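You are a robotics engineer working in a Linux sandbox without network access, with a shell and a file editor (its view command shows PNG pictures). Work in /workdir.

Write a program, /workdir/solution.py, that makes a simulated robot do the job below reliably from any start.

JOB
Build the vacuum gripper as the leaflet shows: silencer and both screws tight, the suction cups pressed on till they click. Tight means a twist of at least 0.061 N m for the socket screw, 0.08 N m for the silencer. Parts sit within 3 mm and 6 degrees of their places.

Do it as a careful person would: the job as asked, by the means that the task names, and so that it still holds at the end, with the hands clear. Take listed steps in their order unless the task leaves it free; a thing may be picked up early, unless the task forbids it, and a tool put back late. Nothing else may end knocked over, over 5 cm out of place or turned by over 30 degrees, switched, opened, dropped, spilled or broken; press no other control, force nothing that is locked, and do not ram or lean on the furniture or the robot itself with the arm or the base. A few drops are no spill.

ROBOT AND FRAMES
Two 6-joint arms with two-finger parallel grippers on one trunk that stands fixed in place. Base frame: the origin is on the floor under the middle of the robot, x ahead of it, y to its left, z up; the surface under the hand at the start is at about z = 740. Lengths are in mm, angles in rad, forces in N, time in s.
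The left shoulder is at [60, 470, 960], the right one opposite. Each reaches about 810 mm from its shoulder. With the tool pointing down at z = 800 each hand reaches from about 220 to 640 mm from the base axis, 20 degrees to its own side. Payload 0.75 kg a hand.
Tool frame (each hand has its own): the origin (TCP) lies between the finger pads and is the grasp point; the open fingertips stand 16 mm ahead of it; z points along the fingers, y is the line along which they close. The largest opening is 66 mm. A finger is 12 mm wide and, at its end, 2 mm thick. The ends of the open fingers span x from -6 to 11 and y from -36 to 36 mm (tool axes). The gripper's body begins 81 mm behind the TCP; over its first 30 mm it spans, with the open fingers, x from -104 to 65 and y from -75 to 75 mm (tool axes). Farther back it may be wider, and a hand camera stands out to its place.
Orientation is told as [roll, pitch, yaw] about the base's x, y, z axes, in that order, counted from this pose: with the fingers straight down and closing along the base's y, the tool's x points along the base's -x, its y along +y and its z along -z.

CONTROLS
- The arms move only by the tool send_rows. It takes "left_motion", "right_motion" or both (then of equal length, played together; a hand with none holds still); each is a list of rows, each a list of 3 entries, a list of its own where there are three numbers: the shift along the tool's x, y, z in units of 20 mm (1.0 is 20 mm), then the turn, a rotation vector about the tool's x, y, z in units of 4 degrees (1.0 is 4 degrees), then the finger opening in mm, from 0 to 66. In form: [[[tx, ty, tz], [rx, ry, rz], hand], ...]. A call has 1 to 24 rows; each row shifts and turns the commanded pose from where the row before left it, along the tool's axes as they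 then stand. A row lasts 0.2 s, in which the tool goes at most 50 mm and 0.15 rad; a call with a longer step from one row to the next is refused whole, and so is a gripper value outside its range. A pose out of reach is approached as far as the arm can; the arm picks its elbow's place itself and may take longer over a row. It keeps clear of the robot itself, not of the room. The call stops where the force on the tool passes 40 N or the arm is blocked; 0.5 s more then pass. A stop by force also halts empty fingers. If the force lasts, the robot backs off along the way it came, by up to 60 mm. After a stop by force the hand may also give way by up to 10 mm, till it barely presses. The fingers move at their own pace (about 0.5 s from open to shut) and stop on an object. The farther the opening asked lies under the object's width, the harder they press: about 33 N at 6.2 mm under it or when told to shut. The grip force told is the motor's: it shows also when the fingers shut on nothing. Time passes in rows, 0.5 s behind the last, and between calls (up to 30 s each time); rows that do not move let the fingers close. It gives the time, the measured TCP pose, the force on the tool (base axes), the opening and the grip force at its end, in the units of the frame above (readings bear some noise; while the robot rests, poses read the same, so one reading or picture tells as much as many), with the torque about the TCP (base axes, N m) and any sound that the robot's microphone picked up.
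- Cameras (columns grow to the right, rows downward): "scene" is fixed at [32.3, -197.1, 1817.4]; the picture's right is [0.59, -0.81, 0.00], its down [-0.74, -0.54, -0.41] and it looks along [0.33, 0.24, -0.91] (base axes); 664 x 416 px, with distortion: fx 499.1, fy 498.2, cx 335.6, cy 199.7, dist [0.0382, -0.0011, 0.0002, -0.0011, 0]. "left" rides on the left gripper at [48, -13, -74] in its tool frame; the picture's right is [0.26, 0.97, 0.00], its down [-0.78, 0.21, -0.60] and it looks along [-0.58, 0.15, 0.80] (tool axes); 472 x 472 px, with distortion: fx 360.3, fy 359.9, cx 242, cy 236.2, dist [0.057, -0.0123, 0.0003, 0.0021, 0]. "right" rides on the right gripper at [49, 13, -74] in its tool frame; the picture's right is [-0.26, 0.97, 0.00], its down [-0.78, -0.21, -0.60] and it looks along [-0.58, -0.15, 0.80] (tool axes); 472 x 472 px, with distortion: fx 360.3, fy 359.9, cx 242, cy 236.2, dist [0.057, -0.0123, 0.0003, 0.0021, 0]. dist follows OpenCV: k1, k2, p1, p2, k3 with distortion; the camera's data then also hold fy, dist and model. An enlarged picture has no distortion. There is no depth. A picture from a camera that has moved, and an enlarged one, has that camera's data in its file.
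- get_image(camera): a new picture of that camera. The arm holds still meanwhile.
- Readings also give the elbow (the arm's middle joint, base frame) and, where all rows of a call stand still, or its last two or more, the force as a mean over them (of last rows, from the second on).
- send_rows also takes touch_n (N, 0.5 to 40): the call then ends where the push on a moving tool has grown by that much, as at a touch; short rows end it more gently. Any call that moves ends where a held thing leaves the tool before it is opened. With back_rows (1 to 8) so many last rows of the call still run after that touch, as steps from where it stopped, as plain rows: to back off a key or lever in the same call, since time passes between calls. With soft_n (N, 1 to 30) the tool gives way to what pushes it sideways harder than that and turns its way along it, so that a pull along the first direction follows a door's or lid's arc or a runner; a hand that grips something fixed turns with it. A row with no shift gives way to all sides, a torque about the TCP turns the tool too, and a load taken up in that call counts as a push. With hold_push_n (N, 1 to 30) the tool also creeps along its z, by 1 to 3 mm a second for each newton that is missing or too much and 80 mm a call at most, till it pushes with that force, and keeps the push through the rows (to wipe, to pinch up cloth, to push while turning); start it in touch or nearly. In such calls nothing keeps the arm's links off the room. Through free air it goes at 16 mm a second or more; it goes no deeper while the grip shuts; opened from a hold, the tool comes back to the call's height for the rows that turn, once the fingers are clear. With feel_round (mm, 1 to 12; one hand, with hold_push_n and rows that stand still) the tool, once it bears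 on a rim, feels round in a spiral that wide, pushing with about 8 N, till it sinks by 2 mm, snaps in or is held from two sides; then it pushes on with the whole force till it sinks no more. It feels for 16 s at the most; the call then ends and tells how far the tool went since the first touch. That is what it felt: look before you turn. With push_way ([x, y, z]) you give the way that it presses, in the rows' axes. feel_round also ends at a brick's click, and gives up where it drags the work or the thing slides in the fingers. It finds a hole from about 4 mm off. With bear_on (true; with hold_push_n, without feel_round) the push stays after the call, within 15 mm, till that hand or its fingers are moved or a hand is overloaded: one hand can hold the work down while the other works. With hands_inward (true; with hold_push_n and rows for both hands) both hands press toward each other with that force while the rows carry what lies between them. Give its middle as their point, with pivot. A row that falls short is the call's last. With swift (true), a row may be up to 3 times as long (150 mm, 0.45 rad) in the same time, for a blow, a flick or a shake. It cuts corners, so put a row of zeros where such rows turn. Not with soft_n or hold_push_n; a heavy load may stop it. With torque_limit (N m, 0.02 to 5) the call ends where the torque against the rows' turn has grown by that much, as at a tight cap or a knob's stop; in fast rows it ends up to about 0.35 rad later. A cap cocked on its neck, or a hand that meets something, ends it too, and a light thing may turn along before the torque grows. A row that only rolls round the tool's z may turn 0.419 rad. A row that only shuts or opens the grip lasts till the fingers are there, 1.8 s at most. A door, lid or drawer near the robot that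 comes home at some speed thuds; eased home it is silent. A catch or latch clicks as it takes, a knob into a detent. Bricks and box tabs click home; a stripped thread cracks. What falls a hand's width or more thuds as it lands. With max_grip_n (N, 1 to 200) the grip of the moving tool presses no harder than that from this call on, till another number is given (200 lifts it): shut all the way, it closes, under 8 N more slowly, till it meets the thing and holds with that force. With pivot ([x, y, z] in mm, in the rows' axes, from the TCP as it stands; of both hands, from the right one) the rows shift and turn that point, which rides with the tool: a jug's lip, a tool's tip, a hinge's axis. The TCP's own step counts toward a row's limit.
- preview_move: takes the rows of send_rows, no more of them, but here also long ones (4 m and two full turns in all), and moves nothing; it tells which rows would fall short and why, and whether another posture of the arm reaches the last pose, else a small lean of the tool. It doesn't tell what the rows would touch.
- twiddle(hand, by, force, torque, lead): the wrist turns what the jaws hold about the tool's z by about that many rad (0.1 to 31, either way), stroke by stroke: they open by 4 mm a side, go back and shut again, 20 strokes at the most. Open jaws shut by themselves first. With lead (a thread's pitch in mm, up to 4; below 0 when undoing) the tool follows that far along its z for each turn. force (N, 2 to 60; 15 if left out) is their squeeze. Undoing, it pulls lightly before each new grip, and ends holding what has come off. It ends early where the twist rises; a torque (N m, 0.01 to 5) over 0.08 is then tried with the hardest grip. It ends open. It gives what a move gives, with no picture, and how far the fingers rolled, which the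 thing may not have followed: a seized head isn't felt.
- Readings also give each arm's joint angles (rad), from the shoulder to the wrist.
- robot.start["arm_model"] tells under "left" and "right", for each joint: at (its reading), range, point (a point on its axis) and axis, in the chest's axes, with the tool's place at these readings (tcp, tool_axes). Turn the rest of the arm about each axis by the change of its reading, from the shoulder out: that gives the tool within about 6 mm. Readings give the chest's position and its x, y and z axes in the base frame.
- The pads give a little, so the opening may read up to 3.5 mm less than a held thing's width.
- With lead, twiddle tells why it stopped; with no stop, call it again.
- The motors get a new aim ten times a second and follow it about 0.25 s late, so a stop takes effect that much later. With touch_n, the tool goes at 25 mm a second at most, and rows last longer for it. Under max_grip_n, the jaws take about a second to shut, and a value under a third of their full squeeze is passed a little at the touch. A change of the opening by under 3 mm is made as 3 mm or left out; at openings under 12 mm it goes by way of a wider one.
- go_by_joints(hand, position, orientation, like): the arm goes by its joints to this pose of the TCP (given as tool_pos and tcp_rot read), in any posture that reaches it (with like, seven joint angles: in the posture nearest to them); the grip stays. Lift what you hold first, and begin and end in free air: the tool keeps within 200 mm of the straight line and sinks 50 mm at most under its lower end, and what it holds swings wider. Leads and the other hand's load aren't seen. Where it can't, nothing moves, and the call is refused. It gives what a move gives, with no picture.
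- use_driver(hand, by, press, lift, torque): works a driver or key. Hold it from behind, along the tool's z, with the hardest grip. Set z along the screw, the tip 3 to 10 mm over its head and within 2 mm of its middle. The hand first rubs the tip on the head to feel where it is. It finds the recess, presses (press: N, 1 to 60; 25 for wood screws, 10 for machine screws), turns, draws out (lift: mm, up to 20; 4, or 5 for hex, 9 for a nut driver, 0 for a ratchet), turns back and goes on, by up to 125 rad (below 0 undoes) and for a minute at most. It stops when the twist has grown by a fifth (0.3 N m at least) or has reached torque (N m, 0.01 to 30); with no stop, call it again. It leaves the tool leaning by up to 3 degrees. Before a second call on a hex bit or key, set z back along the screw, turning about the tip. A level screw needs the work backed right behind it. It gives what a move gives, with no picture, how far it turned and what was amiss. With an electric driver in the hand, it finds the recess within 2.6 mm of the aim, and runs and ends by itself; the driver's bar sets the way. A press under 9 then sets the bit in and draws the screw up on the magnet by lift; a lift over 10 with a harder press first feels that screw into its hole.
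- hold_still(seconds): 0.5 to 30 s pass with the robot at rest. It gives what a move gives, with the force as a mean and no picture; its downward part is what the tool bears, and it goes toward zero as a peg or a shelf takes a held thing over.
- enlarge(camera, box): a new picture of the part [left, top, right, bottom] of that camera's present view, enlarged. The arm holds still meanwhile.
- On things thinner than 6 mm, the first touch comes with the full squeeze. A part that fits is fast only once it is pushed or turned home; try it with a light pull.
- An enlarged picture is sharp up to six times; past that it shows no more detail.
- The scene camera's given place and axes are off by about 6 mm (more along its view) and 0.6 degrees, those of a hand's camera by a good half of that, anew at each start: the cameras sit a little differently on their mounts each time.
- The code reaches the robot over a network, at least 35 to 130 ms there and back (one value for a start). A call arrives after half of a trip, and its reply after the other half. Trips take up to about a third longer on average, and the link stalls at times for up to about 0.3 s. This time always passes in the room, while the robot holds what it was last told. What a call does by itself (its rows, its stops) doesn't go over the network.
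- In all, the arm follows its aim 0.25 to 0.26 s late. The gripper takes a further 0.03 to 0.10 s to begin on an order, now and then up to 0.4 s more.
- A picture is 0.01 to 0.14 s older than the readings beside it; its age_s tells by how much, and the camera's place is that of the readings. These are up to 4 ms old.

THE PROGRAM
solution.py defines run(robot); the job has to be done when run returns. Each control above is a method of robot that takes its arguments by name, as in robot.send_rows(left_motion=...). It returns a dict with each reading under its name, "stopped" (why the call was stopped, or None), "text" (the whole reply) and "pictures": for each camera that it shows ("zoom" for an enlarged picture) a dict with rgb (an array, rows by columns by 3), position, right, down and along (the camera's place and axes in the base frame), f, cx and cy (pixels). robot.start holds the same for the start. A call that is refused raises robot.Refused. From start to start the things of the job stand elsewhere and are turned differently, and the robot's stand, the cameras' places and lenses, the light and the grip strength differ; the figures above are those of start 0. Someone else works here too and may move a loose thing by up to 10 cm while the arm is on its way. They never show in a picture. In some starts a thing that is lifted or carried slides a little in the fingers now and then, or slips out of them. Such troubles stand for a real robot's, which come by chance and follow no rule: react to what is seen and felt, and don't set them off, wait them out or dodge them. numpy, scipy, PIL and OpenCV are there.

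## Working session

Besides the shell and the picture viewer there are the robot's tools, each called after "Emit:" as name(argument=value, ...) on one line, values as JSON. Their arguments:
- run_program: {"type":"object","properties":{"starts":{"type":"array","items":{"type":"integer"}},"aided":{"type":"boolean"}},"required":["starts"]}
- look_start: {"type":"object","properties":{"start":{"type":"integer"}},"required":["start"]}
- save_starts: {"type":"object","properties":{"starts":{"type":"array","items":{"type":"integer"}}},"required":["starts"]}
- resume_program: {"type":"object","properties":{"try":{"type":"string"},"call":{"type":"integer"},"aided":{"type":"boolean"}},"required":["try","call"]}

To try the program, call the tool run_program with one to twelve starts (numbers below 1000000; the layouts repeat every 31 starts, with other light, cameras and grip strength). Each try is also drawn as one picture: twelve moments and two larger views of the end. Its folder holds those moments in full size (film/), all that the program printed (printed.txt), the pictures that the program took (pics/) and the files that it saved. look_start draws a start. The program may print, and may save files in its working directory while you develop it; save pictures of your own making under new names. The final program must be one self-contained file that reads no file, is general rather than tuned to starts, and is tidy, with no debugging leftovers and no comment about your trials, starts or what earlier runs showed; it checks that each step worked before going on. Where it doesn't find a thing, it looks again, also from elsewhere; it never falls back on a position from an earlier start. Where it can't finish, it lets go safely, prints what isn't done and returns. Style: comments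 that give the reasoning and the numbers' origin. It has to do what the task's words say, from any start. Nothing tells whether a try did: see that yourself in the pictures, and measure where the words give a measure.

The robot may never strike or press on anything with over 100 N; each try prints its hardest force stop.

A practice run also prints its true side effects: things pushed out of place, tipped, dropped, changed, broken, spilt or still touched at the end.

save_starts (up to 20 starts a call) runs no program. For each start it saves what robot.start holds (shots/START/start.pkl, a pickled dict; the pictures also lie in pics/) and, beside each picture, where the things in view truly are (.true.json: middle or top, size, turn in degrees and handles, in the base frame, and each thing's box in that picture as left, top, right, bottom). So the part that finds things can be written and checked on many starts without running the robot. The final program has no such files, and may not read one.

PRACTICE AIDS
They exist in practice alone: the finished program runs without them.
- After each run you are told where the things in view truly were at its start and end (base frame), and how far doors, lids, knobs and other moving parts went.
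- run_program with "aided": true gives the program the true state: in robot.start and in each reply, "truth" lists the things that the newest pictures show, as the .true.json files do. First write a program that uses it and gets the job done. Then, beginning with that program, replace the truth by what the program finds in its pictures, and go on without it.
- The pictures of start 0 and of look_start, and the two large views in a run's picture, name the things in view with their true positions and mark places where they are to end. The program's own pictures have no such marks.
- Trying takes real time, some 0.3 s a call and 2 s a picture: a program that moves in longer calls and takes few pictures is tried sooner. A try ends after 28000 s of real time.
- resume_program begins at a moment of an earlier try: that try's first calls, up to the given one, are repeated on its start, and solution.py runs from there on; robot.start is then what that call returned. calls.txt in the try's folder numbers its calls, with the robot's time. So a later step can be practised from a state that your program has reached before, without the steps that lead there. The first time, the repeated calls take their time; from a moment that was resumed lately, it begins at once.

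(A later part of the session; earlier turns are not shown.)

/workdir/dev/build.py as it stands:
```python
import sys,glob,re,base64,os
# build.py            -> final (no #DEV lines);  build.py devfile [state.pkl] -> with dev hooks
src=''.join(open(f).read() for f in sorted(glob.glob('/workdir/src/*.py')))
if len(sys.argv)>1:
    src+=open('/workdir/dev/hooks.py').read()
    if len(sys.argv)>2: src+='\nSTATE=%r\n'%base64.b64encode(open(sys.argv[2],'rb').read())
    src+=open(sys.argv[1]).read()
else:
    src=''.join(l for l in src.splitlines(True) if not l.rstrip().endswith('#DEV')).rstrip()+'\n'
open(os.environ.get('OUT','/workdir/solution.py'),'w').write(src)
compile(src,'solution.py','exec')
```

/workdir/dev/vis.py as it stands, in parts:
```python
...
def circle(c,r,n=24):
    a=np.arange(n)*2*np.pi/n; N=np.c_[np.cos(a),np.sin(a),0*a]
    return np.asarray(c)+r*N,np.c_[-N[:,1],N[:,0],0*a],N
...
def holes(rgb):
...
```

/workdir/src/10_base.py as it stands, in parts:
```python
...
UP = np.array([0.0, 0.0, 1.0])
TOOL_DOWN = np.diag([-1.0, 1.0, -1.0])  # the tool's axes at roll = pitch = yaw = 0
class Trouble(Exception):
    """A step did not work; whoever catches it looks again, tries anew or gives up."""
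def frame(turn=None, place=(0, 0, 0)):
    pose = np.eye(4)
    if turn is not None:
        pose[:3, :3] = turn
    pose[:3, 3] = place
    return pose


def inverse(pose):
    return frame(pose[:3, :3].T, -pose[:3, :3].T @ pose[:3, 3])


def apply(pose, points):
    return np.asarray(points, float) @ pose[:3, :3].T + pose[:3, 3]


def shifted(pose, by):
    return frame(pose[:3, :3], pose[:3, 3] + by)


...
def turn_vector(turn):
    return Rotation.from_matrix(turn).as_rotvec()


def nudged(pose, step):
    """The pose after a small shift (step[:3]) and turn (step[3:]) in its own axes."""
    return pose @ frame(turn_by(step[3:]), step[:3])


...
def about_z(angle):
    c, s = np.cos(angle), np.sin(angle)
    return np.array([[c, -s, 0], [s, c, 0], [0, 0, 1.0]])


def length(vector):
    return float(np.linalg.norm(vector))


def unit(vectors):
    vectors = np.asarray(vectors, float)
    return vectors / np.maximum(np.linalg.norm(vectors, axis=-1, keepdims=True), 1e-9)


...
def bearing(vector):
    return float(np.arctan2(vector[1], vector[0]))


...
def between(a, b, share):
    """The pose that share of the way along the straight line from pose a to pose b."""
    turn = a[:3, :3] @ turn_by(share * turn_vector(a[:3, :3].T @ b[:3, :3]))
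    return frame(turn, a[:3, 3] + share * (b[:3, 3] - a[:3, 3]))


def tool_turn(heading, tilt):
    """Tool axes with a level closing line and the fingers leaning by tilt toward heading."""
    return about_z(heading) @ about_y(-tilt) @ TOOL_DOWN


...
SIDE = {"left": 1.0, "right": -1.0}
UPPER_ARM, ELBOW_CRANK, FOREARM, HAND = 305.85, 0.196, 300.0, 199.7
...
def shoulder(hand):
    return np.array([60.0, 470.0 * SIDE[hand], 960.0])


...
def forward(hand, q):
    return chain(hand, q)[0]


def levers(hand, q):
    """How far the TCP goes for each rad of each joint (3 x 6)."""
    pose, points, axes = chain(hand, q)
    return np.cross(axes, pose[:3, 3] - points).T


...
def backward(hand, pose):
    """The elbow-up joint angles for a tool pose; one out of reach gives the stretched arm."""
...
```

```bash
cd /workdir
cat > src/20_arm.py <<'E'
# ---------------------------------------------------------------------------------------------
# One arm: where it truly is, and how to move it in spite of its friction
# ---------------------------------------------------------------------------------------------

OPEN = 66.0
ROW_MM, ROW_RAD, ROWS_PER_CALL = 48.0, 0.145, 24  # just inside the limits of send_rows


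class Stopped(Trouble):
    """A move was ended early: by a force, a blocked arm, or a part leaving the fingers."""


class Arm:
    def __init__(self, robot, hand):
        self.robot, self.hand = robot, hand
        self.reply = robot.start
        self.offsets = np.zeros(6)  # true joint angles minus their readings
        self.aim = forward(hand, self.reading + self.lead(self.reading, np.zeros(6)))
        self.way = np.zeros(6)      # the direction in which each joint was last driven
        self.grip = OPEN
        self.white_balance = np.ones(3, np.float32)
        read = frame(Rotation.from_euler("xyz", self.read("tcp_rot")).as_matrix() @ TOOL_DOWN,
                     self.read("tool_pos"))
        self.given_mount = inverse(read) @ given_pose(robot.start["pictures"][hand])
        self.mount = self.given_mount  # the camera's true pose in the tool's axes

    def read(self, name):
        return np.array(self.reply[f"{self.hand}_{name}"], float)

    @property
    def reading(self):
        """The joint readings. They come in steps of 1.5 mrad; the TCP's reading refines them."""
        q = np.delete(self.read("joint angles"), 2)
        miss = self.read("tool_pos") - forward(self.hand, q)[:3, 3]
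        return q + np.linalg.pinv(levers(self.hand, q)) @ miss

    @property
    def joints(self):
        return self.reading + self.offsets

    @property
    def pose(self):
        return forward(self.hand, self.joints)

    @property
    def opening(self):
        return float(self.read("grip_width"))

    def lead(self, q, way):
        """How far each joint's command must lie ahead of the joint to drive it that way.

        A joint stays put until its spring beats its friction, and gravity bends the spring.
        At the shoulder both grow with the arm's overhang.
        """
        overhang = UPPER_ARM * np.sin(q[1] + ELBOW_CRANK)
        slack = np.array([3.0, 13.5 + 0.032 * overhang, 7.0, 2.0, 3.0, 3.0])
        sag = np.array([0.0, -0.07 * overhang, 3.0, 0.0, -15.0, 0.0])
        return (sag + slack * way) / 1000

    def call(self, control, **arguments):
        try:
            self.reply = getattr(self.robot, control)(**arguments)
        except self.robot.Refused as refusal:
            raise Trouble(f"{control} was refused: {refusal}") from refusal
        return self.reply

    def row(self, start, end):
        step = inverse(start) @ end
        return [(step[:3, 3] / 20).tolist(), (np.degrees(turn_vector(step[:3, :3])) / 4).tolist(),
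                float(self.grip)]

    def send(self, aims, **options):
        """Command the given poses, a row for each, or more where the step is too long."""
        rows = []
        for aim in aims:
            step = inverse(self.aim) @ aim
            parts = int(max(length(step[:3, 3]) / ROW_MM,
                            length(turn_vector(step[:3, :3])) / ROW_RAD)) + 1
            poses = [between(self.aim, aim, i / parts) for i in range(parts + 1)]
            rows += [self.row(a, b) for a, b in zip(poses, poses[1:])]
            self.aim = aim
        for first in range(0, len(rows), ROWS_PER_CALL):
            motion = {f"{self.hand}_motion": rows[first:first + ROWS_PER_CALL]}
            if self.call("send_rows", **motion, **options)["stopped"]:
                self.anchor()
                raise Stopped(self.reply["stopped"])
        return self.reply

    def anchor(self, moved=True):
        """Work out the command anew from the readings of the joints that have just moved.

        Rows are steps from a commanded pose that the robot does not tell, so it is inferred.
        """
        q = self.reading
        command = np.where(moved, q + self.lead(q, self.way), backward(self.hand, self.aim))
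        self.aim = forward(self.hand, command)

    def follow(self, path, rest=0, free=True, **options):
        """Drive the joints through true angles, a row for each, with the friction made good.

        free says that the tool ends in the open, where any lag is due to friction alone.
        """
        start = last = self.reading
        aims = []
        for index, q in enumerate(np.array(path) - self.offsets):
            way = np.where(abs(q - last) > 3e-4, np.sign(q - last), self.way)
            if index == 0 and (way[1:3] != self.way[1:3]).any():
                # Take up the big joints' slack first, or the small ones would set off alone.
                aims.append(forward(self.hand, last + self.lead(last, way)))
            aims.append(forward(self.hand, q + self.lead(q, way)))
            self.way, last = way, q
        self.send(aims + aims[-1:] * rest, **options)
        if free:
            self.anchor(abs(self.reading - start) > 2e-3)

    def line(self, target, pace=25.0, rest=1, start=None, **options):
        """Go straight to a true pose, by at most pace mm a row."""
        start = self.pose if start is None else start
        step = inverse(start) @ target
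        rows = max(length(step[:3, 3]) / pace, length(turn_vector(step[:3, :3])) / 0.12)
        path = [backward(self.hand, between(start, target, share)) for share in eased(rows)]
        self.follow(path, rest, **options)

    def swing(self, stops, rest=1):
        """Go by the joints through some true poses. Such a path never leaves the arm's reach."""
        path, q = [], self.joints
        for target in stops:
            goal = backward(self.hand, target)
            poses = [forward(self.hand, q + (goal - q) * i / 8) for i in range(9)]
            steps = [inverse(a) @ b for a, b in zip(poses, poses[1:])]
            rows = 8 * max(max(length(s[:3, 3]) / 44, length(turn_vector(s[:3, :3])) / 0.135)
                           for s in steps)
            path += [q + (goal - q) * share for share in eased(rows)]
            q = goal
        self.follow(path, rest)

    def settle(self, target, within=0.6, tries=4):
        """Close what is left of the distance to a true pose, by the readings."""
        for _ in range(tries):
            if length(target[:3, 3] - self.pose[:3, 3]) < within:
                return
            self.line(frame(self.pose[:3, :3], target[:3, 3]))

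    def set_grip(self, opening, force=None):
        self.grip = opening
        self.send([self.aim], **({} if force is None else {"max_grip_n": force}))

    def look(self, point=None, radius=None):
        """A picture, enlarged to a ball around a point if one is given."""
        lens = self.robot.start["pictures"][self.hand]
        height, width = lens["rgb"].shape[:2]
        box = np.array([0, 0, width, height])
        if point is not None:
            x, y, depth = apply(inverse(self.pose @ self.mount), point)
            half = np.clip(lens["f"] * radius / depth, width / 12, min(width, height) / 2)
            middle = np.array([lens["cx"], lens["cy"]]) + lens["f"] * np.array([x, y]) / depth
            middle = np.clip(middle, half, np.array([width, height]) - half)
            box = np.r_[middle - half, middle + half]
        reply = self.robot.enlarge(camera=self.hand, box=[int(round(v)) for v in box])
        return View(reply["pictures"]["zoom"], self)


def eased(rows):
    """Shares of a way that takes that many full rows, with a gentle start and end."""
    if rows < 0.25:
        return [1.0]
    steps = np.array([0.5] * (rows > 0.85) + [1.0] * int(np.ceil(max(rows - 1.35, 0))) + [0.6, 0.25])
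    return np.cumsum(steps) / steps.sum()


def given_pose(picture):
    axes = np.array([picture["right"], picture["down"], picture["along"]]).T
    return frame(Rotation.from_matrix(axes).as_matrix(), picture["position"])


E
cat > src/30_vision.py <<'E'
# ---------------------------------------------------------------------------------------------
# Pictures, and fitting known shapes to their edges
# ---------------------------------------------------------------------------------------------

TIP = 16.0          # the fingertips stand this far ahead of the TCP
TIP_X = (-1.7, 8.3)  # a fingertip's edge; its middle lies beside the tool's axis
FLARE = 0.376       # a finger widens by this much to each side for each mm from its tip
SPLAY = 0.105       # and its inner face falls back by this much


def finger_corners(opening, side):
    """The corners of a hull around one finger, in the tool's axes."""
    corners = []
    for z, spread, inner, outer in ((TIP, 0, 0, 1), (-42, 22, 5, 24), (-53, 27, 5, 25),
                                    (-60, 25, 5, 25), (-74, 17, 6, 25)):
        corners += [(x, side * (opening / 2 + y), z)
                    for x in (TIP_X[0] - spread, TIP_X[1] + spread) for y in (inner, outer)]
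    return np.array(corners)


class View:
    """An undistorted picture from a hand, with the readings that place its camera."""

    def __init__(self, picture, arm):
        self.arm, self.reading, self.opening = arm, arm.reading, arm.opening
        self.raw = picture["rgb"]
        self.f, self.centre = picture["f"], np.array([picture["cx"], picture["cy"]])
        self.size = np.array(self.raw.shape[1::-1])
        fingers = [self.pixels(apply(inverse(arm.mount), finger_corners(self.opening, side)))
                   for side in (1, -1)]
        self.fingers = self.filled(fingers)
        trace_view(self)  #DEV

    @property
    def tool(self):
        return forward(self.arm.hand, self.reading + self.arm.offsets)

    @property
    def camera(self):
        return self.tool @ self.arm.mount

    def colours(self, blur=0.8):
        """The red, green and blue planes without the camera's colour cast."""
        rgb = cv2.GaussianBlur(self.raw.astype(np.float32), (0, 0), blur)
        return np.moveaxis(rgb * self.arm.white_balance, 2, 0)

    def pixels(self, in_camera):
        return self.centre + self.f * in_camera[..., :2] / np.maximum(in_camera[..., 2:], 1.0)

    def project(self, points):
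        return self.pixels(apply(inverse(self.camera), points))

    def on_level(self, pixels, z):
        """Where the rays through these pixels meet the height z."""
        camera = self.camera
        slopes = (np.asarray(pixels, float) - self.centre) / self.f
        rays = np.concatenate([slopes, np.ones_like(slopes[..., :1])], -1) @ camera[:3, :3].T
        return camera[:3, 3] + rays * (z - camera[2, 3]) / np.minimum(rays[..., 2:], -1e-3)

    def filled(self, hulls):
        """A mask of the convex hulls of some sets of pixels."""
        mask = np.zeros(self.raw.shape[:2], np.uint8)
        for pixels in hulls:
            hull = cv2.convexHull(np.round(np.clip(pixels, -4000, 4000) * 8).astype(np.int32))
            cv2.fillConvexPoly(mask, hull, 1, shift=3)
        return mask > 0

    def at(self, plane, pixels):
        column, row = np.moveaxis(np.clip(np.round(pixels), 0, self.size - 1).astype(int), -1, 0)
        return plane[row, column]

    def shows(self, pixels, hidden=None):
        inside = ((pixels > 2) & (pixels < self.size - 3)).all(-1)
        return inside & ~self.at(self.fingers if hidden is None else hidden, pixels)


def grown(mask, by):
    size = 2 * int(round(by)) + 1
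    disc = cv2.getStructuringElement(cv2.MORPH_ELLIPSE, (size, size))
    return cv2.dilate(mask.astype(np.uint8), disc) > 0


# An outline is an array of samples along a thing's edges. Each holds a point, the edge's direction
# there, and the direction in which the thing's colour ends.

def straight_edge(a, b, outward, count):
    a, b = np.array(a, float), np.array(b, float)
    return np.array([[a + (b - a) * (i + 0.5) / count, unit(b - a), outward] for i in range(count)])


def round_edge(middle, radius, count, hole=False):
    angles = np.arange(count) * 2 * np.pi / count
    out = np.c_[np.cos(angles), np.sin(angles), np.zeros(count)]
    return np.stack([np.array(middle) + radius * out, np.cross(UP, out), -out if hole else out], 1)


def outline_in(view, outline, to_camera):
    """An outline's pixels, and its outward normals in the picture."""
    points = outline[:, 0]
    pixels, along, outward = (view.pixels(apply(to_camera, points + 0.1 * step))
                              for step in (0, outline[:, 1], outline[:, 2]))
    normals = unit((along - pixels)[:, ::-1] * [1, -1])
    return pixels, normals * np.sign((normals * (outward - pixels)).sum(1, keepdims=True))


def steepest_fall(plane, pixels, normals, reach):
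    """For each pixel, where within reach along its normal the plane falls most, and how steeply."""
    steps = np.arange(-reach - 1, reach + 1.01, 0.5)
    spots = pixels[:, None] + steps[:, None] * normals[:, None]
    values = ndimage.map_coordinates(plane, [spots[..., 1], spots[..., 0]], order=1, mode="nearest")
    fall = values[:, :-2] - values[:, 2:]
    best = np.clip(fall.argmax(1), 1, fall.shape[1] - 2)
    before, peak, after = (fall[np.arange(len(fall)), best + i] for i in (-1, 0, 1))
    # A parabola through the three samples at the peak places the edge between samples.
    offset = steps[best + 1] + 0.25 * (before - after) / np.minimum(before - 2 * peak + after, -1e-6)
    is_peak = (peak >= before) & (peak >= after)
    return pixels + np.where(is_peak, offset, 0)[:, None] * normals, peak * is_peak


class Fit:
    """The parameters that best lay a thing's outlines on the edges in one or more pictures.

    sights(x) lists for each picture (view, plane, hidden, the thing's pose in the camera's axes);
    the plane is brighter on the thing than beside it. outline(pose) gives the edges seen at that
    pose. spread says how far from 0 each parameter is likely to be. The edges are sought within
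    each of the reaches (mm at the thing) in turn.
    """

    def __init__(self, sights, outline, spread, reaches, start=None, faintest=3.0):
        spread = np.array(spread, float)
        self.x = np.zeros(len(spread)) if start is None else np.array(start, float)
        for reach in reaches:
            found, expected = [], 0
            for view, plane, hidden, pose in sights(self.x):
                edges = outline(pose)
                pixels, normals = outline_in(view, edges, pose)
                in_pixels = max(reach * view.f / length(apply(pose, edges[:, 0].mean(0))), 1.5)
                spots, fall = steepest_fall(plane, pixels, normals, round(2 * in_pixels) / 2)
                shown = view.shows(pixels, hidden)
                good = shown & view.shows(spots, hidden) & (fall > faintest)
                found.append((edges[good, 0], spots[good], normals[good] / (in_pixels / 3)))
                expected += shown.sum()
            weights = 1.0
            for _ in range(4):
                misses = self.misses(sights, found, self.x)
                weights = 1 / (1 + misses**2)  # edges of other things soon count for nothing
                slopes = np.array([self.misses(sights, found, self.x + step) - misses
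                                   for step in np.diag(spread) * 1e-4]).T * 1e4
                normal = slopes.T * weights @ slopes + np.eye(len(spread))
                self.x -= spread * np.linalg.solve(normal, slopes.T * weights @ misses + self.x / spread)
        self.count = int((weights > 0.4).sum())
        self.share = self.count / max(expected, 1)
        self.covariance = np.linalg.inv(normal) * np.outer(spread, spread)
        trace_fit(self, sights, outline)  #DEV

    @staticmethod
    def misses(sights, found, x):
        return np.concatenate([((view.pixels(apply(pose, points)) - spots) * normals).sum(1)
                               for (view, _, _, pose), (points, spots, normals)
                               in zip(sights(x), found)])


def best_shift(view, plane, hidden, outline, to_camera, reach, cap):
    """The pose shifted across the line of sight to where the outline meets the most contrast."""
    pixels, normals = outline_in(view, outline, to_camera)
    mm_per_pixel = apply(to_camera, outline[:, 0].mean(0))[2] / view.f
    steps = np.linspace(-reach, reach, 33) / mm_per_pixel
    shifts = np.stack(np.meshgrid(steps, steps), -1).reshape(-1, 1, 2)
    gap = max(steps[1] - steps[0], 1.5) * normals
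    inner, outer = pixels + shifts - gap, pixels + shifts + gap
    contrast = np.clip(view.at(plane, inner) - view.at(plane, outer), -cap, cap)
    score = (contrast * (view.shows(inner, hidden) & view.shows(outer, hidden))).sum(1)
    return shifted(to_camera, np.r_[shifts[score.argmax(), 0] * mm_per_pixel, 0])


def fingertips_in_camera(views):
    """Where the point between the fingertips lies in the camera's axes.

    The views must be whole pictures with open fingers. In the brightest of them, pixel by pixel,
    only the fingers are still dark.
    """
    view = views[0]
    plane = -np.clip(np.max([v.colours().mean(0) for v in views], 0), 45, 130)
    edges = []
    for side in (1, -1):
        y = view.opening / 2 - 0.1

        def flank(x, y, x_slope, y_slope, outward):
            ends = [(x + x_slope * d, side * (y + y_slope * d), TIP - d) for d in (2, 24)]
            return straight_edge(*ends, outward, 14)

        edges += [straight_edge((TIP_X[0] + 1, side * y, TIP), (TIP_X[1] - 1, side * y, TIP), UP, 8),
                  flank(TIP_X[0], y, -FLARE, SPLAY, (-1, 0, 0)),
                  flank(TIP_X[1], y + 0.9, 0.21, 0.3, (1, 0, 1))]
    edges = np.concatenate(edges)
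    nothing = np.zeros_like(view.fingers)
    start = best_shift(view, plane, nothing, edges, inverse(view.arm.given_mount), 10, 25)
    fit = Fit(lambda x: [(view, plane, nothing, shifted(start, x))], lambda _: edges,
              [4, 4, 4], (3, 2, 1, 0.5))
    return apply(shifted(start, fit.x), (0, 0, TIP)) if fit.share > 0.6 else None


E
cat > src/35_body.py <<'E'
# ---------------------------------------------------------------------------------------------
# The body, and calibrating the arms on it. Its axes: origin in the middle of its top, x toward
# the black ejector, z up. Sizes here and below were measured on the parts.
# ---------------------------------------------------------------------------------------------

TABLE = 740.0
BODY_TOP = TABLE + 62
BODY_HALF = (72.0, 52.0)
STEM_HOLES = np.array([(52, 34, 0), (-52, 34, 0), (52, -34, 0), (-52, -34, 0)], float)
SCREW_HOLES = np.array([(24, 0, 3), (-24, 0, 3)], float)  # the tops of the two bosses
PORT = np.array([112.0, 0.0, -10.0])                      # the silencer's thread in the ejector


def rectangle_edges(half_x, half_y, z=0.0, spacing=3.5):
    edges = []
    for s in (1, -1):
        edges += [straight_edge((-half_x, s * half_y, z), (half_x, s * half_y, z), (0, s, 0),
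                                int(2 * half_x / spacing)),
                  straight_edge((s * half_x, -half_y, z), (s * half_x, half_y, z), (s, 0, 0),
                                int(2 * half_y / spacing))]
    return edges


BODY_EDGES = np.concatenate(rectangle_edges(*BODY_HALF)
                            + [round_edge(hole, 6.0, 24, hole=True) for hole in STEM_HOLES]
                            + [round_edge(hole, 2.35, 12, hole=True) for hole in SCREW_HOLES])


def blueness(view):
    red, green, blue = view.colours()
    return blue - (red + green) / 2


def fit_body(view, guess, reaches, spread=(15, 0.1), hidden=None):
    """The fit of the body's top in a picture, and the body's pose in the camera's axes."""
    plane, start = blueness(view), inverse(view.camera) @ guess
    hidden = grown(view.fingers if hidden is None else view.fingers | hidden, 3)
    fit = Fit(lambda x: [(view, plane, hidden, nudged(start, x))], lambda _: BODY_EDGES,
              np.repeat(spread, 3), reaches)
    return fit, nudged(start, fit.x)


def spot_body(view):
    """Find the body with no idea of where it is: a blue top of its size, with its holes."""
    red, green, blue = view.colours(1.2)
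    is_blue = (blue > 1.5 * red + 8) & (blue > 1.15 * green)
    count, labels, stats, _ = cv2.connectedComponentsWithStats(is_blue.astype(np.uint8))
    for label in 1 + np.argsort(-stats[1:count, cv2.CC_STAT_AREA])[:2]:
        patch = labels == label
        top = patch & (blue > 0.72 * np.percentile(blue[patch], 70))  # its sides lie in the shade
        if top.sum() < 2000:
            continue
        spots = view.on_level(np.argwhere(top)[:, ::-1], BODY_TOP)
        middle, sides, degrees = cv2.minAreaRect(spots[:, :2].astype(np.float32))
        if not (115 < max(sides) < 180 and 80 < min(sides) < 135):
            continue
        for quarter in ((0, 1) if sides[0] > sides[1] else (1, 0)):
            guess = frame(about_z(np.radians(degrees + 90 * quarter)), (*middle, BODY_TOP))
            fit, pose = fit_body(view, guess, (9, 9, 6, 4, 2, 1))
            if fit.share > 0.75 and fit.count > 170:
                return fit, pose
    return None


class Calibration:
    """Finds the body's place, and each arm's joint offsets and camera mount, from sightings.

    The readings are off by an angle at each joint that stays the same through a run. Every
    picture of the fixed body tells the camera's true pose, so a few of them give these angles.
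    """

    # The likely sizes of the six joint offsets, of the mount's shift and of its turn.
    SPREAD = np.array([0.02, 0.012, 0.012, 0.06, 0.04, 0.06, 3, 3, 3, 0.004, 0.004, 0.004])
    # How well the readings and this model can place a camera at best.
    FLOOR = np.diag(np.repeat([0.4, 0.002], 3) ** 2)

    def __init__(self, arms, body):
        self.arms, self.body = arms, body
        self.x = np.r_[body[:2, 3], bearing(body[:3, 0]), np.zeros(12 * len(arms))]
        self.sightings, self.fingertips = [], {}

    def add(self, view, fit, in_camera):
        # The top looks the same after half a turn.
        if (view.camera @ in_camera)[:3, 0] @ self.body[:3, 0] < 0:
            in_camera = in_camera @ frame(about_z(np.pi))
        weight = np.linalg.cholesky(np.linalg.inv(fit.covariance + self.FLOOR)).T
        self.sightings.append((view.arm, view.reading, inverse(in_camera), weight))

    def adopt(self, x):
        self.body = frame(about_z(x[2]), (x[0], x[1], BODY_TOP))
        for arm, own in zip(self.arms, x[3:].reshape(-1, 12) * self.SPREAD):
            arm.offsets, arm.mount = own[:6], nudged(arm.given_mount, own[6:])

    def misses(self, x):
        self.adopt(x)
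        misses = [x[3:]]
        for arm, reading, camera_in_body, weight in self.sightings:
            camera = forward(arm.hand, reading + arm.offsets) @ arm.mount
            error = camera_in_body @ inverse(camera) @ self.body
            small_turn = (error[2, 1], error[0, 2], error[1, 0])
            misses.append(weight @ np.r_[error[:3, 3], small_turn])
        for arm, seen in self.fingertips.items():
            misses.append((apply(inverse(arm.mount), (0, 0, TIP)) - seen) / (0.3, 0.3, 0.5))
        return np.concatenate(misses)

    def solve(self):
        self.x = least_squares(self.misses, self.x, loss="soft_l1", f_scale=3.0, x_scale="jac",
                               max_nfev=25, ftol=1e-4).x
        self.adopt(self.x)
        trace_calibration(self)  #DEV


E
cat > dev/hooks.py <<'E'
import pickle, time, base64, sys, io
np.set_printoptions(precision=2, suppress=True, linewidth=170)
DEV = dict(n=0, calls=0, t=0, save=True, log=None)
def log(*a):
    if DEV['log'] is None: DEV['log'] = open('log.txt', 'w') if DEV['save'] else sys.stdout
    print('[%d %.0fs v%d]' % (DEV['calls'], DEV['t'], DEV['n']), *a, file=DEV['log'], flush=True)
def trace_view(v):
    DEV['n'] += 1; v.n = DEV['n']
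    if DEV['save']:
        pickle.dump(dict(raw=v.raw, f=v.f, centre=v.centre, reading=v.reading, opening=v.opening, hand=v.arm.hand, offsets=v.arm.offsets, mount=v.arm.mount, given=v.arm.given_mount, wb=v.arm.white_balance), open('v%03d.pkl' % v.n, 'wb'))
def trace_fit(fit, sights, outline):
    for view, plane, hidden, pose in sights(fit.x):
        im = getattr(view, 'im', None)
        if im is None:
            im = view.im = view.raw[:, :, ::-1].copy()
        px, _ = outline_in(view, outline(pose), pose); ok = view.shows(px, hidden)
        for p, o in zip(px, ok):
            if o: cv2.circle(im, (int(p[0]*8), int(p[1]*8)), 6, (255, 0, 255), -1, cv2.LINE_AA, 3)
        cv2.imwrite(('' if DEV['save'] else '/workdir/tmp/') + 'o%03d.jpg' % view.n, im, [1, 95])
def trace_calibration(c):
    m = c.misses(c.x)[24:]
    log('calib body', c.body[:2, 3], 'yaw %.2f' % np.degrees(c.x[2]), 'n', len(c.sightings), 'rms %.2f' % np.sqrt((m**2).mean()), 'tips', m[6*len(c.sightings):])
    for a in c.arms: log('   ', a.hand, np.degrees(a.offsets), a.mount[:3, 3] - a.given_mount[:3, 3])
class Spy:
    def __init__(s, robot): s.robot = robot; s.start = robot.start; s.Refused = robot.Refused; s.truth = robot.start.get('truth'); s.verbose = False
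    def __getattr__(s, name):
        f = getattr(s.robot, name)
        def g(**kw):
            DEV['calls'] += 1
            r = f(**kw); DEV['t'] = r.get('time', DEV['t'])
            if r.get('truth'): s.truth = r['truth']
            if 'time' in r:
                h = kw.get('hand') or ('left' if 'left_motion' in kw else 'right')
                extra = {k: v for k, v in r.items() if not k.startswith(('left_', 'right_', 'chest')) and k not in ('text', 'time', 'truth', 'pictures') and 'joints allow' not in k and v}
                opts = {k: v for k, v in kw.items() if 'motion' not in k}
                if s.verbose or extra or name != 'send_rows':
                    log('  >', name[:7], h[0], len(kw.get(h + '_motion', [])), opts or '', r[h + '_tool_pos'], 'F', r[h + '_contact_force'], 'Tz', r[h + '_ft_torque'][2], 'w', r[h + '_grip_width'], r[h + '_gripper_force'], extra or '')
            return r
        return g
    def true(s, name, near=None):
        L = [t for t in s.truth or [] if t['name'] == name]
        if near is not None: L.sort(key=lambda t: length(np.array(t['centre'])[:2] - near[:2]))
        return L
class _P(pickle.Pickler):
    def persistent_id(s, o): return 'robot' if isinstance(o, Spy) else None
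    def reducer_override(s, o):
        if isinstance(o, type) and globals().get(o.__name__) is o and o.__module__ == __name__: return getattr, (DEV['spy'], 'cls_' + o.__name__)
        return NotImplemented
def checkpoint(obj, name):
    b = io.BytesIO(); _P(b).dump((obj, DEV['calls'], DEV['n'], {h: {k: v for k, v in p.items()} for h, p in DEV['spy'].start['pictures'].items() if h != 'scene'}))
    import zlib; open('ck_%s_%d.pkl' % (name, DEV['calls']), 'wb').write(zlib.compress(b.getvalue())); log('checkpoint', name)
def spy(robot):
    s = DEV['spy'] = Spy(robot)
    for k, v in list(globals().items()):
        if isinstance(v, type): s.__dict__['cls_' + k] = v
    s.start = dict(s.start)
    s.start['pictures'] = {h: dict(p, rgb=np.zeros_like(p['rgb']) if h != 'scene' else p['rgb']) for h, p in s.start['pictures'].items()}
    return s
def restore(s, data=None):
    import zlib
    u = pickle.Unpickler(io.BytesIO(zlib.decompress(data or base64.b64decode(STATE)))); u.persistent_load = lambda _: s
    obj, DEV['calls'], DEV['n'], s.start['pictures'] = u.load()
    return obj
E
cat > src/50_survey.py <<'E'
# ---------------------------------------------------------------------------------------------
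# Looking over the bench
# ---------------------------------------------------------------------------------------------

# Radius from the shoulder, angle toward the bench's middle, and the tool's tilt. The upper half of
# each picture is free of the fingers; these halves cover the bench from 170 to 830 mm out.
SURVEY = ((520, 0.74, 0.2), (520, 0.2, 0.2), (410, 0.15, 0.0), (410, 0.8, 0.0),
          (300, 0.85, -0.3), (300, 0.0, -0.3))
HIGH = 1050.0  # a TCP height at which the fingers pass over everything, the leaflet included


def polar_pose(hand, radius, inward, tilt, z=HIGH):
    heading = -SIDE[hand] * inward
    place = shoulder(hand) + about_z(heading) @ (radius, 0, 0)
    return frame(tool_turn(heading, tilt), (place[0], place[1], z))


def parked(hand):
    return polar_pose(hand, 300, 0.1, 0.0)


def facing(arm, eye, target):
    """The tool pose that has its camera at eye, and the target above the fingers in the picture."""
    sight = arm.mount[:3, :3] @ unit((0, -0.3, 1))  # in the tool's axes
    way = unit(target - eye)
    tilt = np.arccos(min(-way[2] / np.hypot(sight[0], sight[2]), 1)) - np.arctan2(-sight[0], sight[2])
    turn = tool_turn(bearing(way) - bearing(tool_turn(0, tilt) @ sight), tilt)
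    return frame(turn, eye - turn @ arm.mount[:3, 3])


def calibration_poses(arm, body):
    """Poses that show the body from unlike postures, so that the joints' offsets come apart."""
    target, base = body[:3, 3], shoulder(arm.hand)
    away = (target - base)[:2]
    for around, short, z in ((0.42, 170, 1000), (0.12, 290, 985), (-0.36, 170, 1000),
                             (-0.2, 100, 1080), (0.1, 110, 1010)):
        radius = np.clip(length(away) - short, 230, 470)
        eye = base + about_z(bearing(away) + SIDE[arm.hand] * around) @ (radius, 0, 0)
        yield facing(arm, np.array([max(eye[0], 190), eye[1], z]), target)


def survey(arm):
    views = []
    for pose in SURVEY:
        arm.swing([polar_pose(arm.hand, *pose)])
        views.append(arm.look())
    return views


def balance_on_table(arm, views):
    """Take out the camera's colour cast: the green mat, which fills the pictures, is the reference."""
    upper = np.concatenate([view.raw[:140:4, ::4].reshape(-1, 3) for view in views]) + 1.0
    ratios = np.log(upper / upper[:, 1:2])
    greenish = ratios[ratios[:, 0] + ratios[:, 2] < -0.2]
    arm.white_balance = (np.array([0.76, 1.0, 0.84]) / np.exp(np.median(greenish, 0))).astype(np.float32)


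def calibrate(arms, views):
    found = [(view, *seen) for view in views if (seen := spot_body(view))]
    if not found:
        raise Trouble("the blue body is nowhere to be seen")
    view, _, in_camera = max(found, key=lambda item: item[1].count / length(item[2][:3, 3]))
    # The ejector is the dark end.
    shade = 0.0
    for seer, _, pose in found:
        ends = seer.pixels(apply(pose, [[(s * x, 0, -10) for x in range(90, 126, 5)] for s in (1, -1)]))
        if seer.shows(ends).all():
            same = np.sign((seer.camera @ pose)[:3, 0] @ (view.camera @ in_camera)[:3, 0])
            shade += same * np.subtract(*np.median(seer.at(seer.colours()[1], ends), 1))
    body = view.camera @ in_camera
    yaw = bearing(body[:3, 0]) + np.pi * (shade > 0)
    middle = view.on_level(view.pixels(in_camera[:3, 3]), BODY_TOP)
    calibration = Calibration(arms, frame(about_z(yaw), middle))
    for sighting in found:
        calibration.add(*sighting)
    for arm in arms:
        tips = fingertips_in_camera([view for view in views if view.arm is arm])
        if tips is not None:
            calibration.fingertips[arm] = tips
    calibration.solve()
    for arm in arms:
        for pose in calibration_poses(arm, calibration.body):
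            arm.swing([pose])
            known = any(sighting[0] is arm for sighting in calibration.sightings)
            view = arm.look(calibration.body[:3, 3], 125 if known else 170)
            if seen := spot_body(view):
                calibration.add(view, *seen)
                if not known:
                    calibration.solve()
            log('cal view', seen and (seen[0].count, seen[0].share))  #DEV
            views.append(view)
        arm.swing([parked(arm.hand)], rest=0)
    calibration.solve()
    return calibration


E
cat > dev/x_cal.py <<'E'
def run(robot):
    robot=spy(robot)
    arms=[Arm(robot,h) for h in SIDE]; views=[]
    arms[1].swing([parked('right')])
    for a in arms:
        own=survey(a); balance_on_table(a,own); views+=own; log(a.white_balance)
    t=time.process_time()
    c=calibrate(arms,views); log('cpu',time.process_time()-t)
    checkpoint(c,'cal')
    pickle.dump(robot.truth,open('truth.pkl','wb'))
E
python3 dev/build.py dev/x_cal.py
```

```text
(no output)
```

Emit:
run_program(starts=[0,7,27], aided=true)

```text
start 0: the program ran to its end; ended at 68 s after 47 calls; force stops 0; side effects: none; picture: runs/012_start0/film.png
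truly, at the start (base frame, mm): brass stem middle [553.0, 286.0, 766.0], turned -51.0 degrees; brass stem middle [224.0, 187.0, 766.0], turned 107.0 degrees; brass stem middle [360.0, 11.0, 766.0], turned 155.0 degrees; brass stem middle [336.0, 332.0, 766.0], turned -69.0 degrees; keeper middle [440.0, 98.0, 756.0], turned -90.0 degrees; suction cup middle [299.0, 21.0, 754.0], turned -154.0 degrees; suction cup middle [307.0, -134.0, 754.0], turned 48.0 degrees; suction cup middle [328.0, -470.0, 754.0], turned -114.0 degrees; silencer middle [245.0, 46.0, 761.0], turned -133.0 degrees; silencer block middle [270.0, -200.0, 747.0], turned -90.0 degrees; stem board middle [310.0, 170.0, 751.0], turned -90.0 degrees; leaflet middle [638.0, -12.0, 873.0], turned -98.0 degrees; peg board middle [310.0, -360.0, 747.0], turned -90.0 degrees; hex driver middle [479.0, -428.0, 807.0], turned -91.0 degrees; screw block middle [480.0, -389.0, 755.0], turned -91.0 degrees
truly, at the end (base frame, mm): brass stem middle [553.0, 286.0, 766.0], turned -51.0 degrees; brass stem middle [224.0, 187.0, 766.0], turned 107.0 degrees; brass stem middle [360.0, 11.0, 766.0], turned 155.0 degrees; brass stem middle [336.0, 332.0, 766.0], turned -69.0 degrees; keeper middle [440.0, 98.0, 756.0], turned -90.0 degrees; suction cup middle [299.0, 21.0, 754.0], turned -154.0 degrees; suction cup middle [307.0, -134.0, 754.0], turned 48.0 degrees; suction cup middle [328.0, -470.0, 754.0], turned -114.0 degrees; suction cup middle [231.0, -468.0, 754.0], turned 166.0 degrees; socket screw middle [480.0, -344.0, 763.0], turned -91.0 degrees; socket screw middle [480.0, -377.0, 763.0], turned -91.0 degrees; silencer middle [245.0, 46.0, 761.0], turned -133.0 degrees; hex driver middle [479.0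, -428.0, 807.0], turned -91.0 degrees; peg board middle [310.0, -360.0, 747.0], turned -90.0 degrees; screw block middle [480.0, -389.0, 755.0], turned -91.0 degrees; silencer block middle [270.0, -200.0, 747.0], turned -90.0 degrees

start 7: the program ran to its end; ended at 68 s after 47 calls; force stops 0; side effects: none; picture: runs/012_start7/film.png
truly, at the start (base frame, mm): brass stem middle [406.0, 204.0, 766.0], turned 146.0 degrees; brass stem middle [308.0, 151.0, 766.0], turned -34.0 degrees; brass stem middle [383.0, 252.0, 766.0], turned -97.0 degrees; brass stem middle [417.0, -51.0, 766.0], turned 141.0 degrees; keeper middle [410.0, 347.0, 756.0], turned -93.0 degrees; suction cup middle [302.0, -312.0, 754.0], turned 27.0 degrees; suction cup middle [542.0, -212.0, 754.0], turned 44.0 degrees; suction cup middle [239.0, -240.0, 754.0], turned 14.0 degrees; suction cup middle [297.0, -212.0, 762.0], turned 15.0 degrees; socket screw middle [445.0, -131.0, 763.0], turned -104.0 degrees; socket screw middle [437.0, -163.0, 763.0], turned -104.0 degrees; silencer middle [498.0, 21.0, 761.0], turned 57.0 degrees; hex driver middle [424.0, -212.0, 807.0], turned -104.0 degrees; peg board middle [297.0, -159.0, 747.0], turned -91.0 degrees; screw block middle [434.0, -175.0, 755.0], turned -104.0 degrees; silencer block middle [270.0, 0.0, 747.0], turned -90.0 degrees
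truly, at the end (base frame, mm): brass stem middle [406.0, 204.0, 766.0], turned 146.0 degrees; brass stem middle [308.0, 151.0, 766.0], turned -34.0 degrees; brass stem middle [383.0, 252.0, 766.0], turned -97.0 degrees; brass stem middle [417.0, -51.0, 766.0], turned 141.0 degrees; keeper middle [410.0, 347.0, 756.0], turned -93.0 degrees; suction cup middle [302.0, -312.0, 754.0], turned 27.0 degrees; suction cup middle [542.0, -212.0, 754.0], turned 44.0 degrees; suction cup middle [239.0, -240.0, 754.0], turned 14.0 degrees; suction cup middle [297.0, -212.0, 762.0], turned 15.0 degrees; silencer middle [498.0, 21.0, 761.0], turned 57.0 degrees; stem board middle [310.0, 370.0, 751.0], turned -90.0 degrees; hex driver middle [424.0, -212.0, 807.0], turned -104.0 degrees; keeper rest middle [410.0, 347.0, 746.0], turned -93.0 degrees; screw block middle [434.0, -175.0, 755.0], turned -104.0 degrees; peg board middle [297.0, -159.0, 747.0], turned -91.0 degrees

start 27: the program ran to its end; ended at 66 s after 47 calls; force stops 0; side effects: none; picture: runs/012_start27/film.png
truly, at the start (base frame, mm): brass stem middle [362.0, 125.0, 766.0], turned -2.0 degrees; brass stem middle [513.0, 242.0, 766.0], turned 171.0 degrees; brass stem middle [446.0, -143.0, 766.0], turned -127.0 degrees; brass stem middle [561.0, 196.0, 748.0], turned 92.0 degrees; keeper middle [618.0, 18.0, 756.0], turned -98.0 degrees; suction cup middle [663.0, -415.0, 754.0], turned 136.0 degrees; suction cup middle [570.0, -292.0, 754.0], turned 40.0 degrees; suction cup middle [398.0, -529.0, 754.0], turned 75.0 degrees; suction cup middle [489.0, -521.0, 754.0], turned -170.0 degrees; socket screw middle [589.0, -399.0, 763.0], turned -93.0 degrees; socket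 screw middle [587.0, -432.0, 763.0], turned -93.0 degrees; silencer middle [679.0, -161.0, 761.0], turned 87.0 degrees; stem board middle [476.0, 101.0, 751.0], turned -90.0 degrees; silencer block middle [420.0, -250.0, 747.0], turned -90.0 degrees; keeper rest middle [618.0, 18.0, 746.0], turned -98.0 degrees; peg board middle [460.0, -410.0, 747.0], turned -90.0 degrees
truly, at the end (base frame, mm): brass stem middle [362.0, 125.0, 766.0], turned -2.0 degrees; brass stem middle [446.0, -143.0, 766.0], turned -127.0 degrees; brass stem middle [561.0, 196.0, 748.0], turned 92.0 degrees; keeper middle [618.0, 18.0, 756.0], turned -98.0 degrees; suction cup middle [663.0, -415.0, 754.0], turned 136.0 degrees; suction cup middle [570.0, -292.0, 754.0], turned 40.0 degrees; suction cup middle [398.0, -529.0, 754.0], turned 75.0 degrees; suction cup middle [489.0, -521.0, 754.0], turned -170.0 degrees; socket screw middle [589.0, -399.0, 763.0], turned -93.0 degrees; socket screw middle [587.0, -432.0, 763.0], turned -93.0 degrees; silencer middle [679.0, -161.0, 761.0], turned 87.0 degrees; hex driver middle [584.0, -482.0, 807.0], turned -93.0 degrees; peg board middle [460.0, -410.0, 747.0], turned -90.0 degrees; silencer block middle [420.0, -250.0, 747.0], turned -90.0 degrees; screw block middle [587.0, -444.0, 755.0], turned -93.0 degrees
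```

```bash
cd /workdir; for d in runs/012*; do grep -v "cal view (" $d/log.txt; grep -c "cal view (" $d/log.txt; done
```

```text
[13 17s v6] [0.96 1.   0.99]
[25 32s v12] [0.95 1.   0.96]
[25 32s v12] calib body [397.67 -98.7 ] yaw -90.01 n 3 rms 0.57 tips [ 0.   -0.02  0.03  0.03 -0.12  0.12]
[25 32s v12]     left [-0.34 -0.25 -0.03 -1.04  0.06  0.06] [0.96 0.45 0.79]
[25 32s v12]     right [-0.8   0.01  0.08  2.16 -0.27  1.16] [1.94 0.3  2.46]
[47 68s v22] calib body [395.88 -98.6 ] yaw -90.05 n 13 rms 0.94 tips [-1.09  1.4   0.45  0.46 -0.31  0.08]
[47 68s v22]     left [ 0.26 -0.14 -0.1  -1.11  0.21  0.73] [1.95 0.97 1.08]
[47 68s v22]     right [-0.85 -0.18  0.07  2.42 -0.04  1.23] [1.8  0.14 2.37]
[47 68s v22] cpu 0.839938515
[47 68s v22] checkpoint cal
10
[13 16s v6] [1.   1.   0.98]
[25 31s v12] [0.97 1.   1.  ]
[25 31s v12] calib body [ 551.43 -161.79] yaw -90.79 n 3 rms 1.15 tips [ 0.06  0.    0.05 -0.13 -0.72  0.13]
[25 31s v12]     left [ 0.  0.  0.  0. -0. -0.] [-0.07  1.96  0.67]
[25 31s v12]     right [-0.   -0.31  1.   -2.99 -1.05  3.34] [-2.18 -2.98  4.72]
[27 36s v13] calib body [ 549.27 -157.21] yaw -90.35 n 4 rms 1.03 tips [ 0.08 -0.   -0.02 -0.18 -0.76  0.1 ]
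[27 36s v13]     left [ 1.    0.01 -0.09 -0.91 -3.06  3.01] [-0.15  1.89  0.68]
[27 36s v13]     right [ 0.47 -0.23  0.89 -2.96 -1.09  3.36] [-2.28 -2.95  4.68]
[47 66s v22] calib body [ 548.66 -155.81] yaw -90.53 n 13 rms 1.20 tips [ 0.73  0.17 -0.54 -0.66 -0.67  0.09]
[47 66s v22]     left [ 0.6   0.    0.25 -0.12 -3.07  1.82] [-0.85  1.93  0.61]
[47 66s v22]     right [ 0.19  0.09  0.17 -2.27 -0.36  3.3 ] [-1.59 -2.28  5.16]
[47 66s v22] cpu 1.0244198119999999
[47 66s v22] checkpoint cal
10
[13 17s v6] [0.94 1.   1.01]
[25 32s v12] [1.07 1.   0.94]
[25 32s v12] calib body [386.03  87.13] yaw -91.10 n 2 rms 0.51 tips [-0.06 -0.02 -0.02 -0.01  0.11  0.17]
[25 32s v12]     left [ 0.   -0.13 -0.18  3.61  0.75 -1.62] [ 1.22 -1.67 -2.96]
[25 32s v12]     right [-0. -0.  0. -0.  0.  0.] [-4.61 -1.41  0.39]
[38 54s v18] calib body [392.63  95.8 ] yaw -89.86 n 8 rms 0.83 tips [-0.33  0.27 -0.55 -0.02  0.11  0.18]
[38 54s v18]     left [-1.05 -0.14 -0.32  3.58  1.38 -1.35] [ 1.74 -1.64 -2.36]
[38 54s v18]     right [ 0.09 -0.08  0.07 -1.32  0.77  0.65] [-4.62 -1.39  0.38]
[40 57s v19] cal view None
[47 68s v22] calib body [393.84  97.5 ] yaw -89.73 n 11 rms 0.89 tips [-0.81  0.31 -0.34  0.46  0.34  1.47]
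[47 68s v22]     left [-1.28 -0.19 -0.25  3.57  1.38 -1.42] [ 1.85 -1.48 -2.44]
[47 68s v22]     right [ 0.3  -0.12  0.41 -1.15 -0.02  0.52] [-4.08 -1.76 -0.1 ]
[47 68s v22] cpu 1.037126079
[47 68s v22] checkpoint cal
9
```

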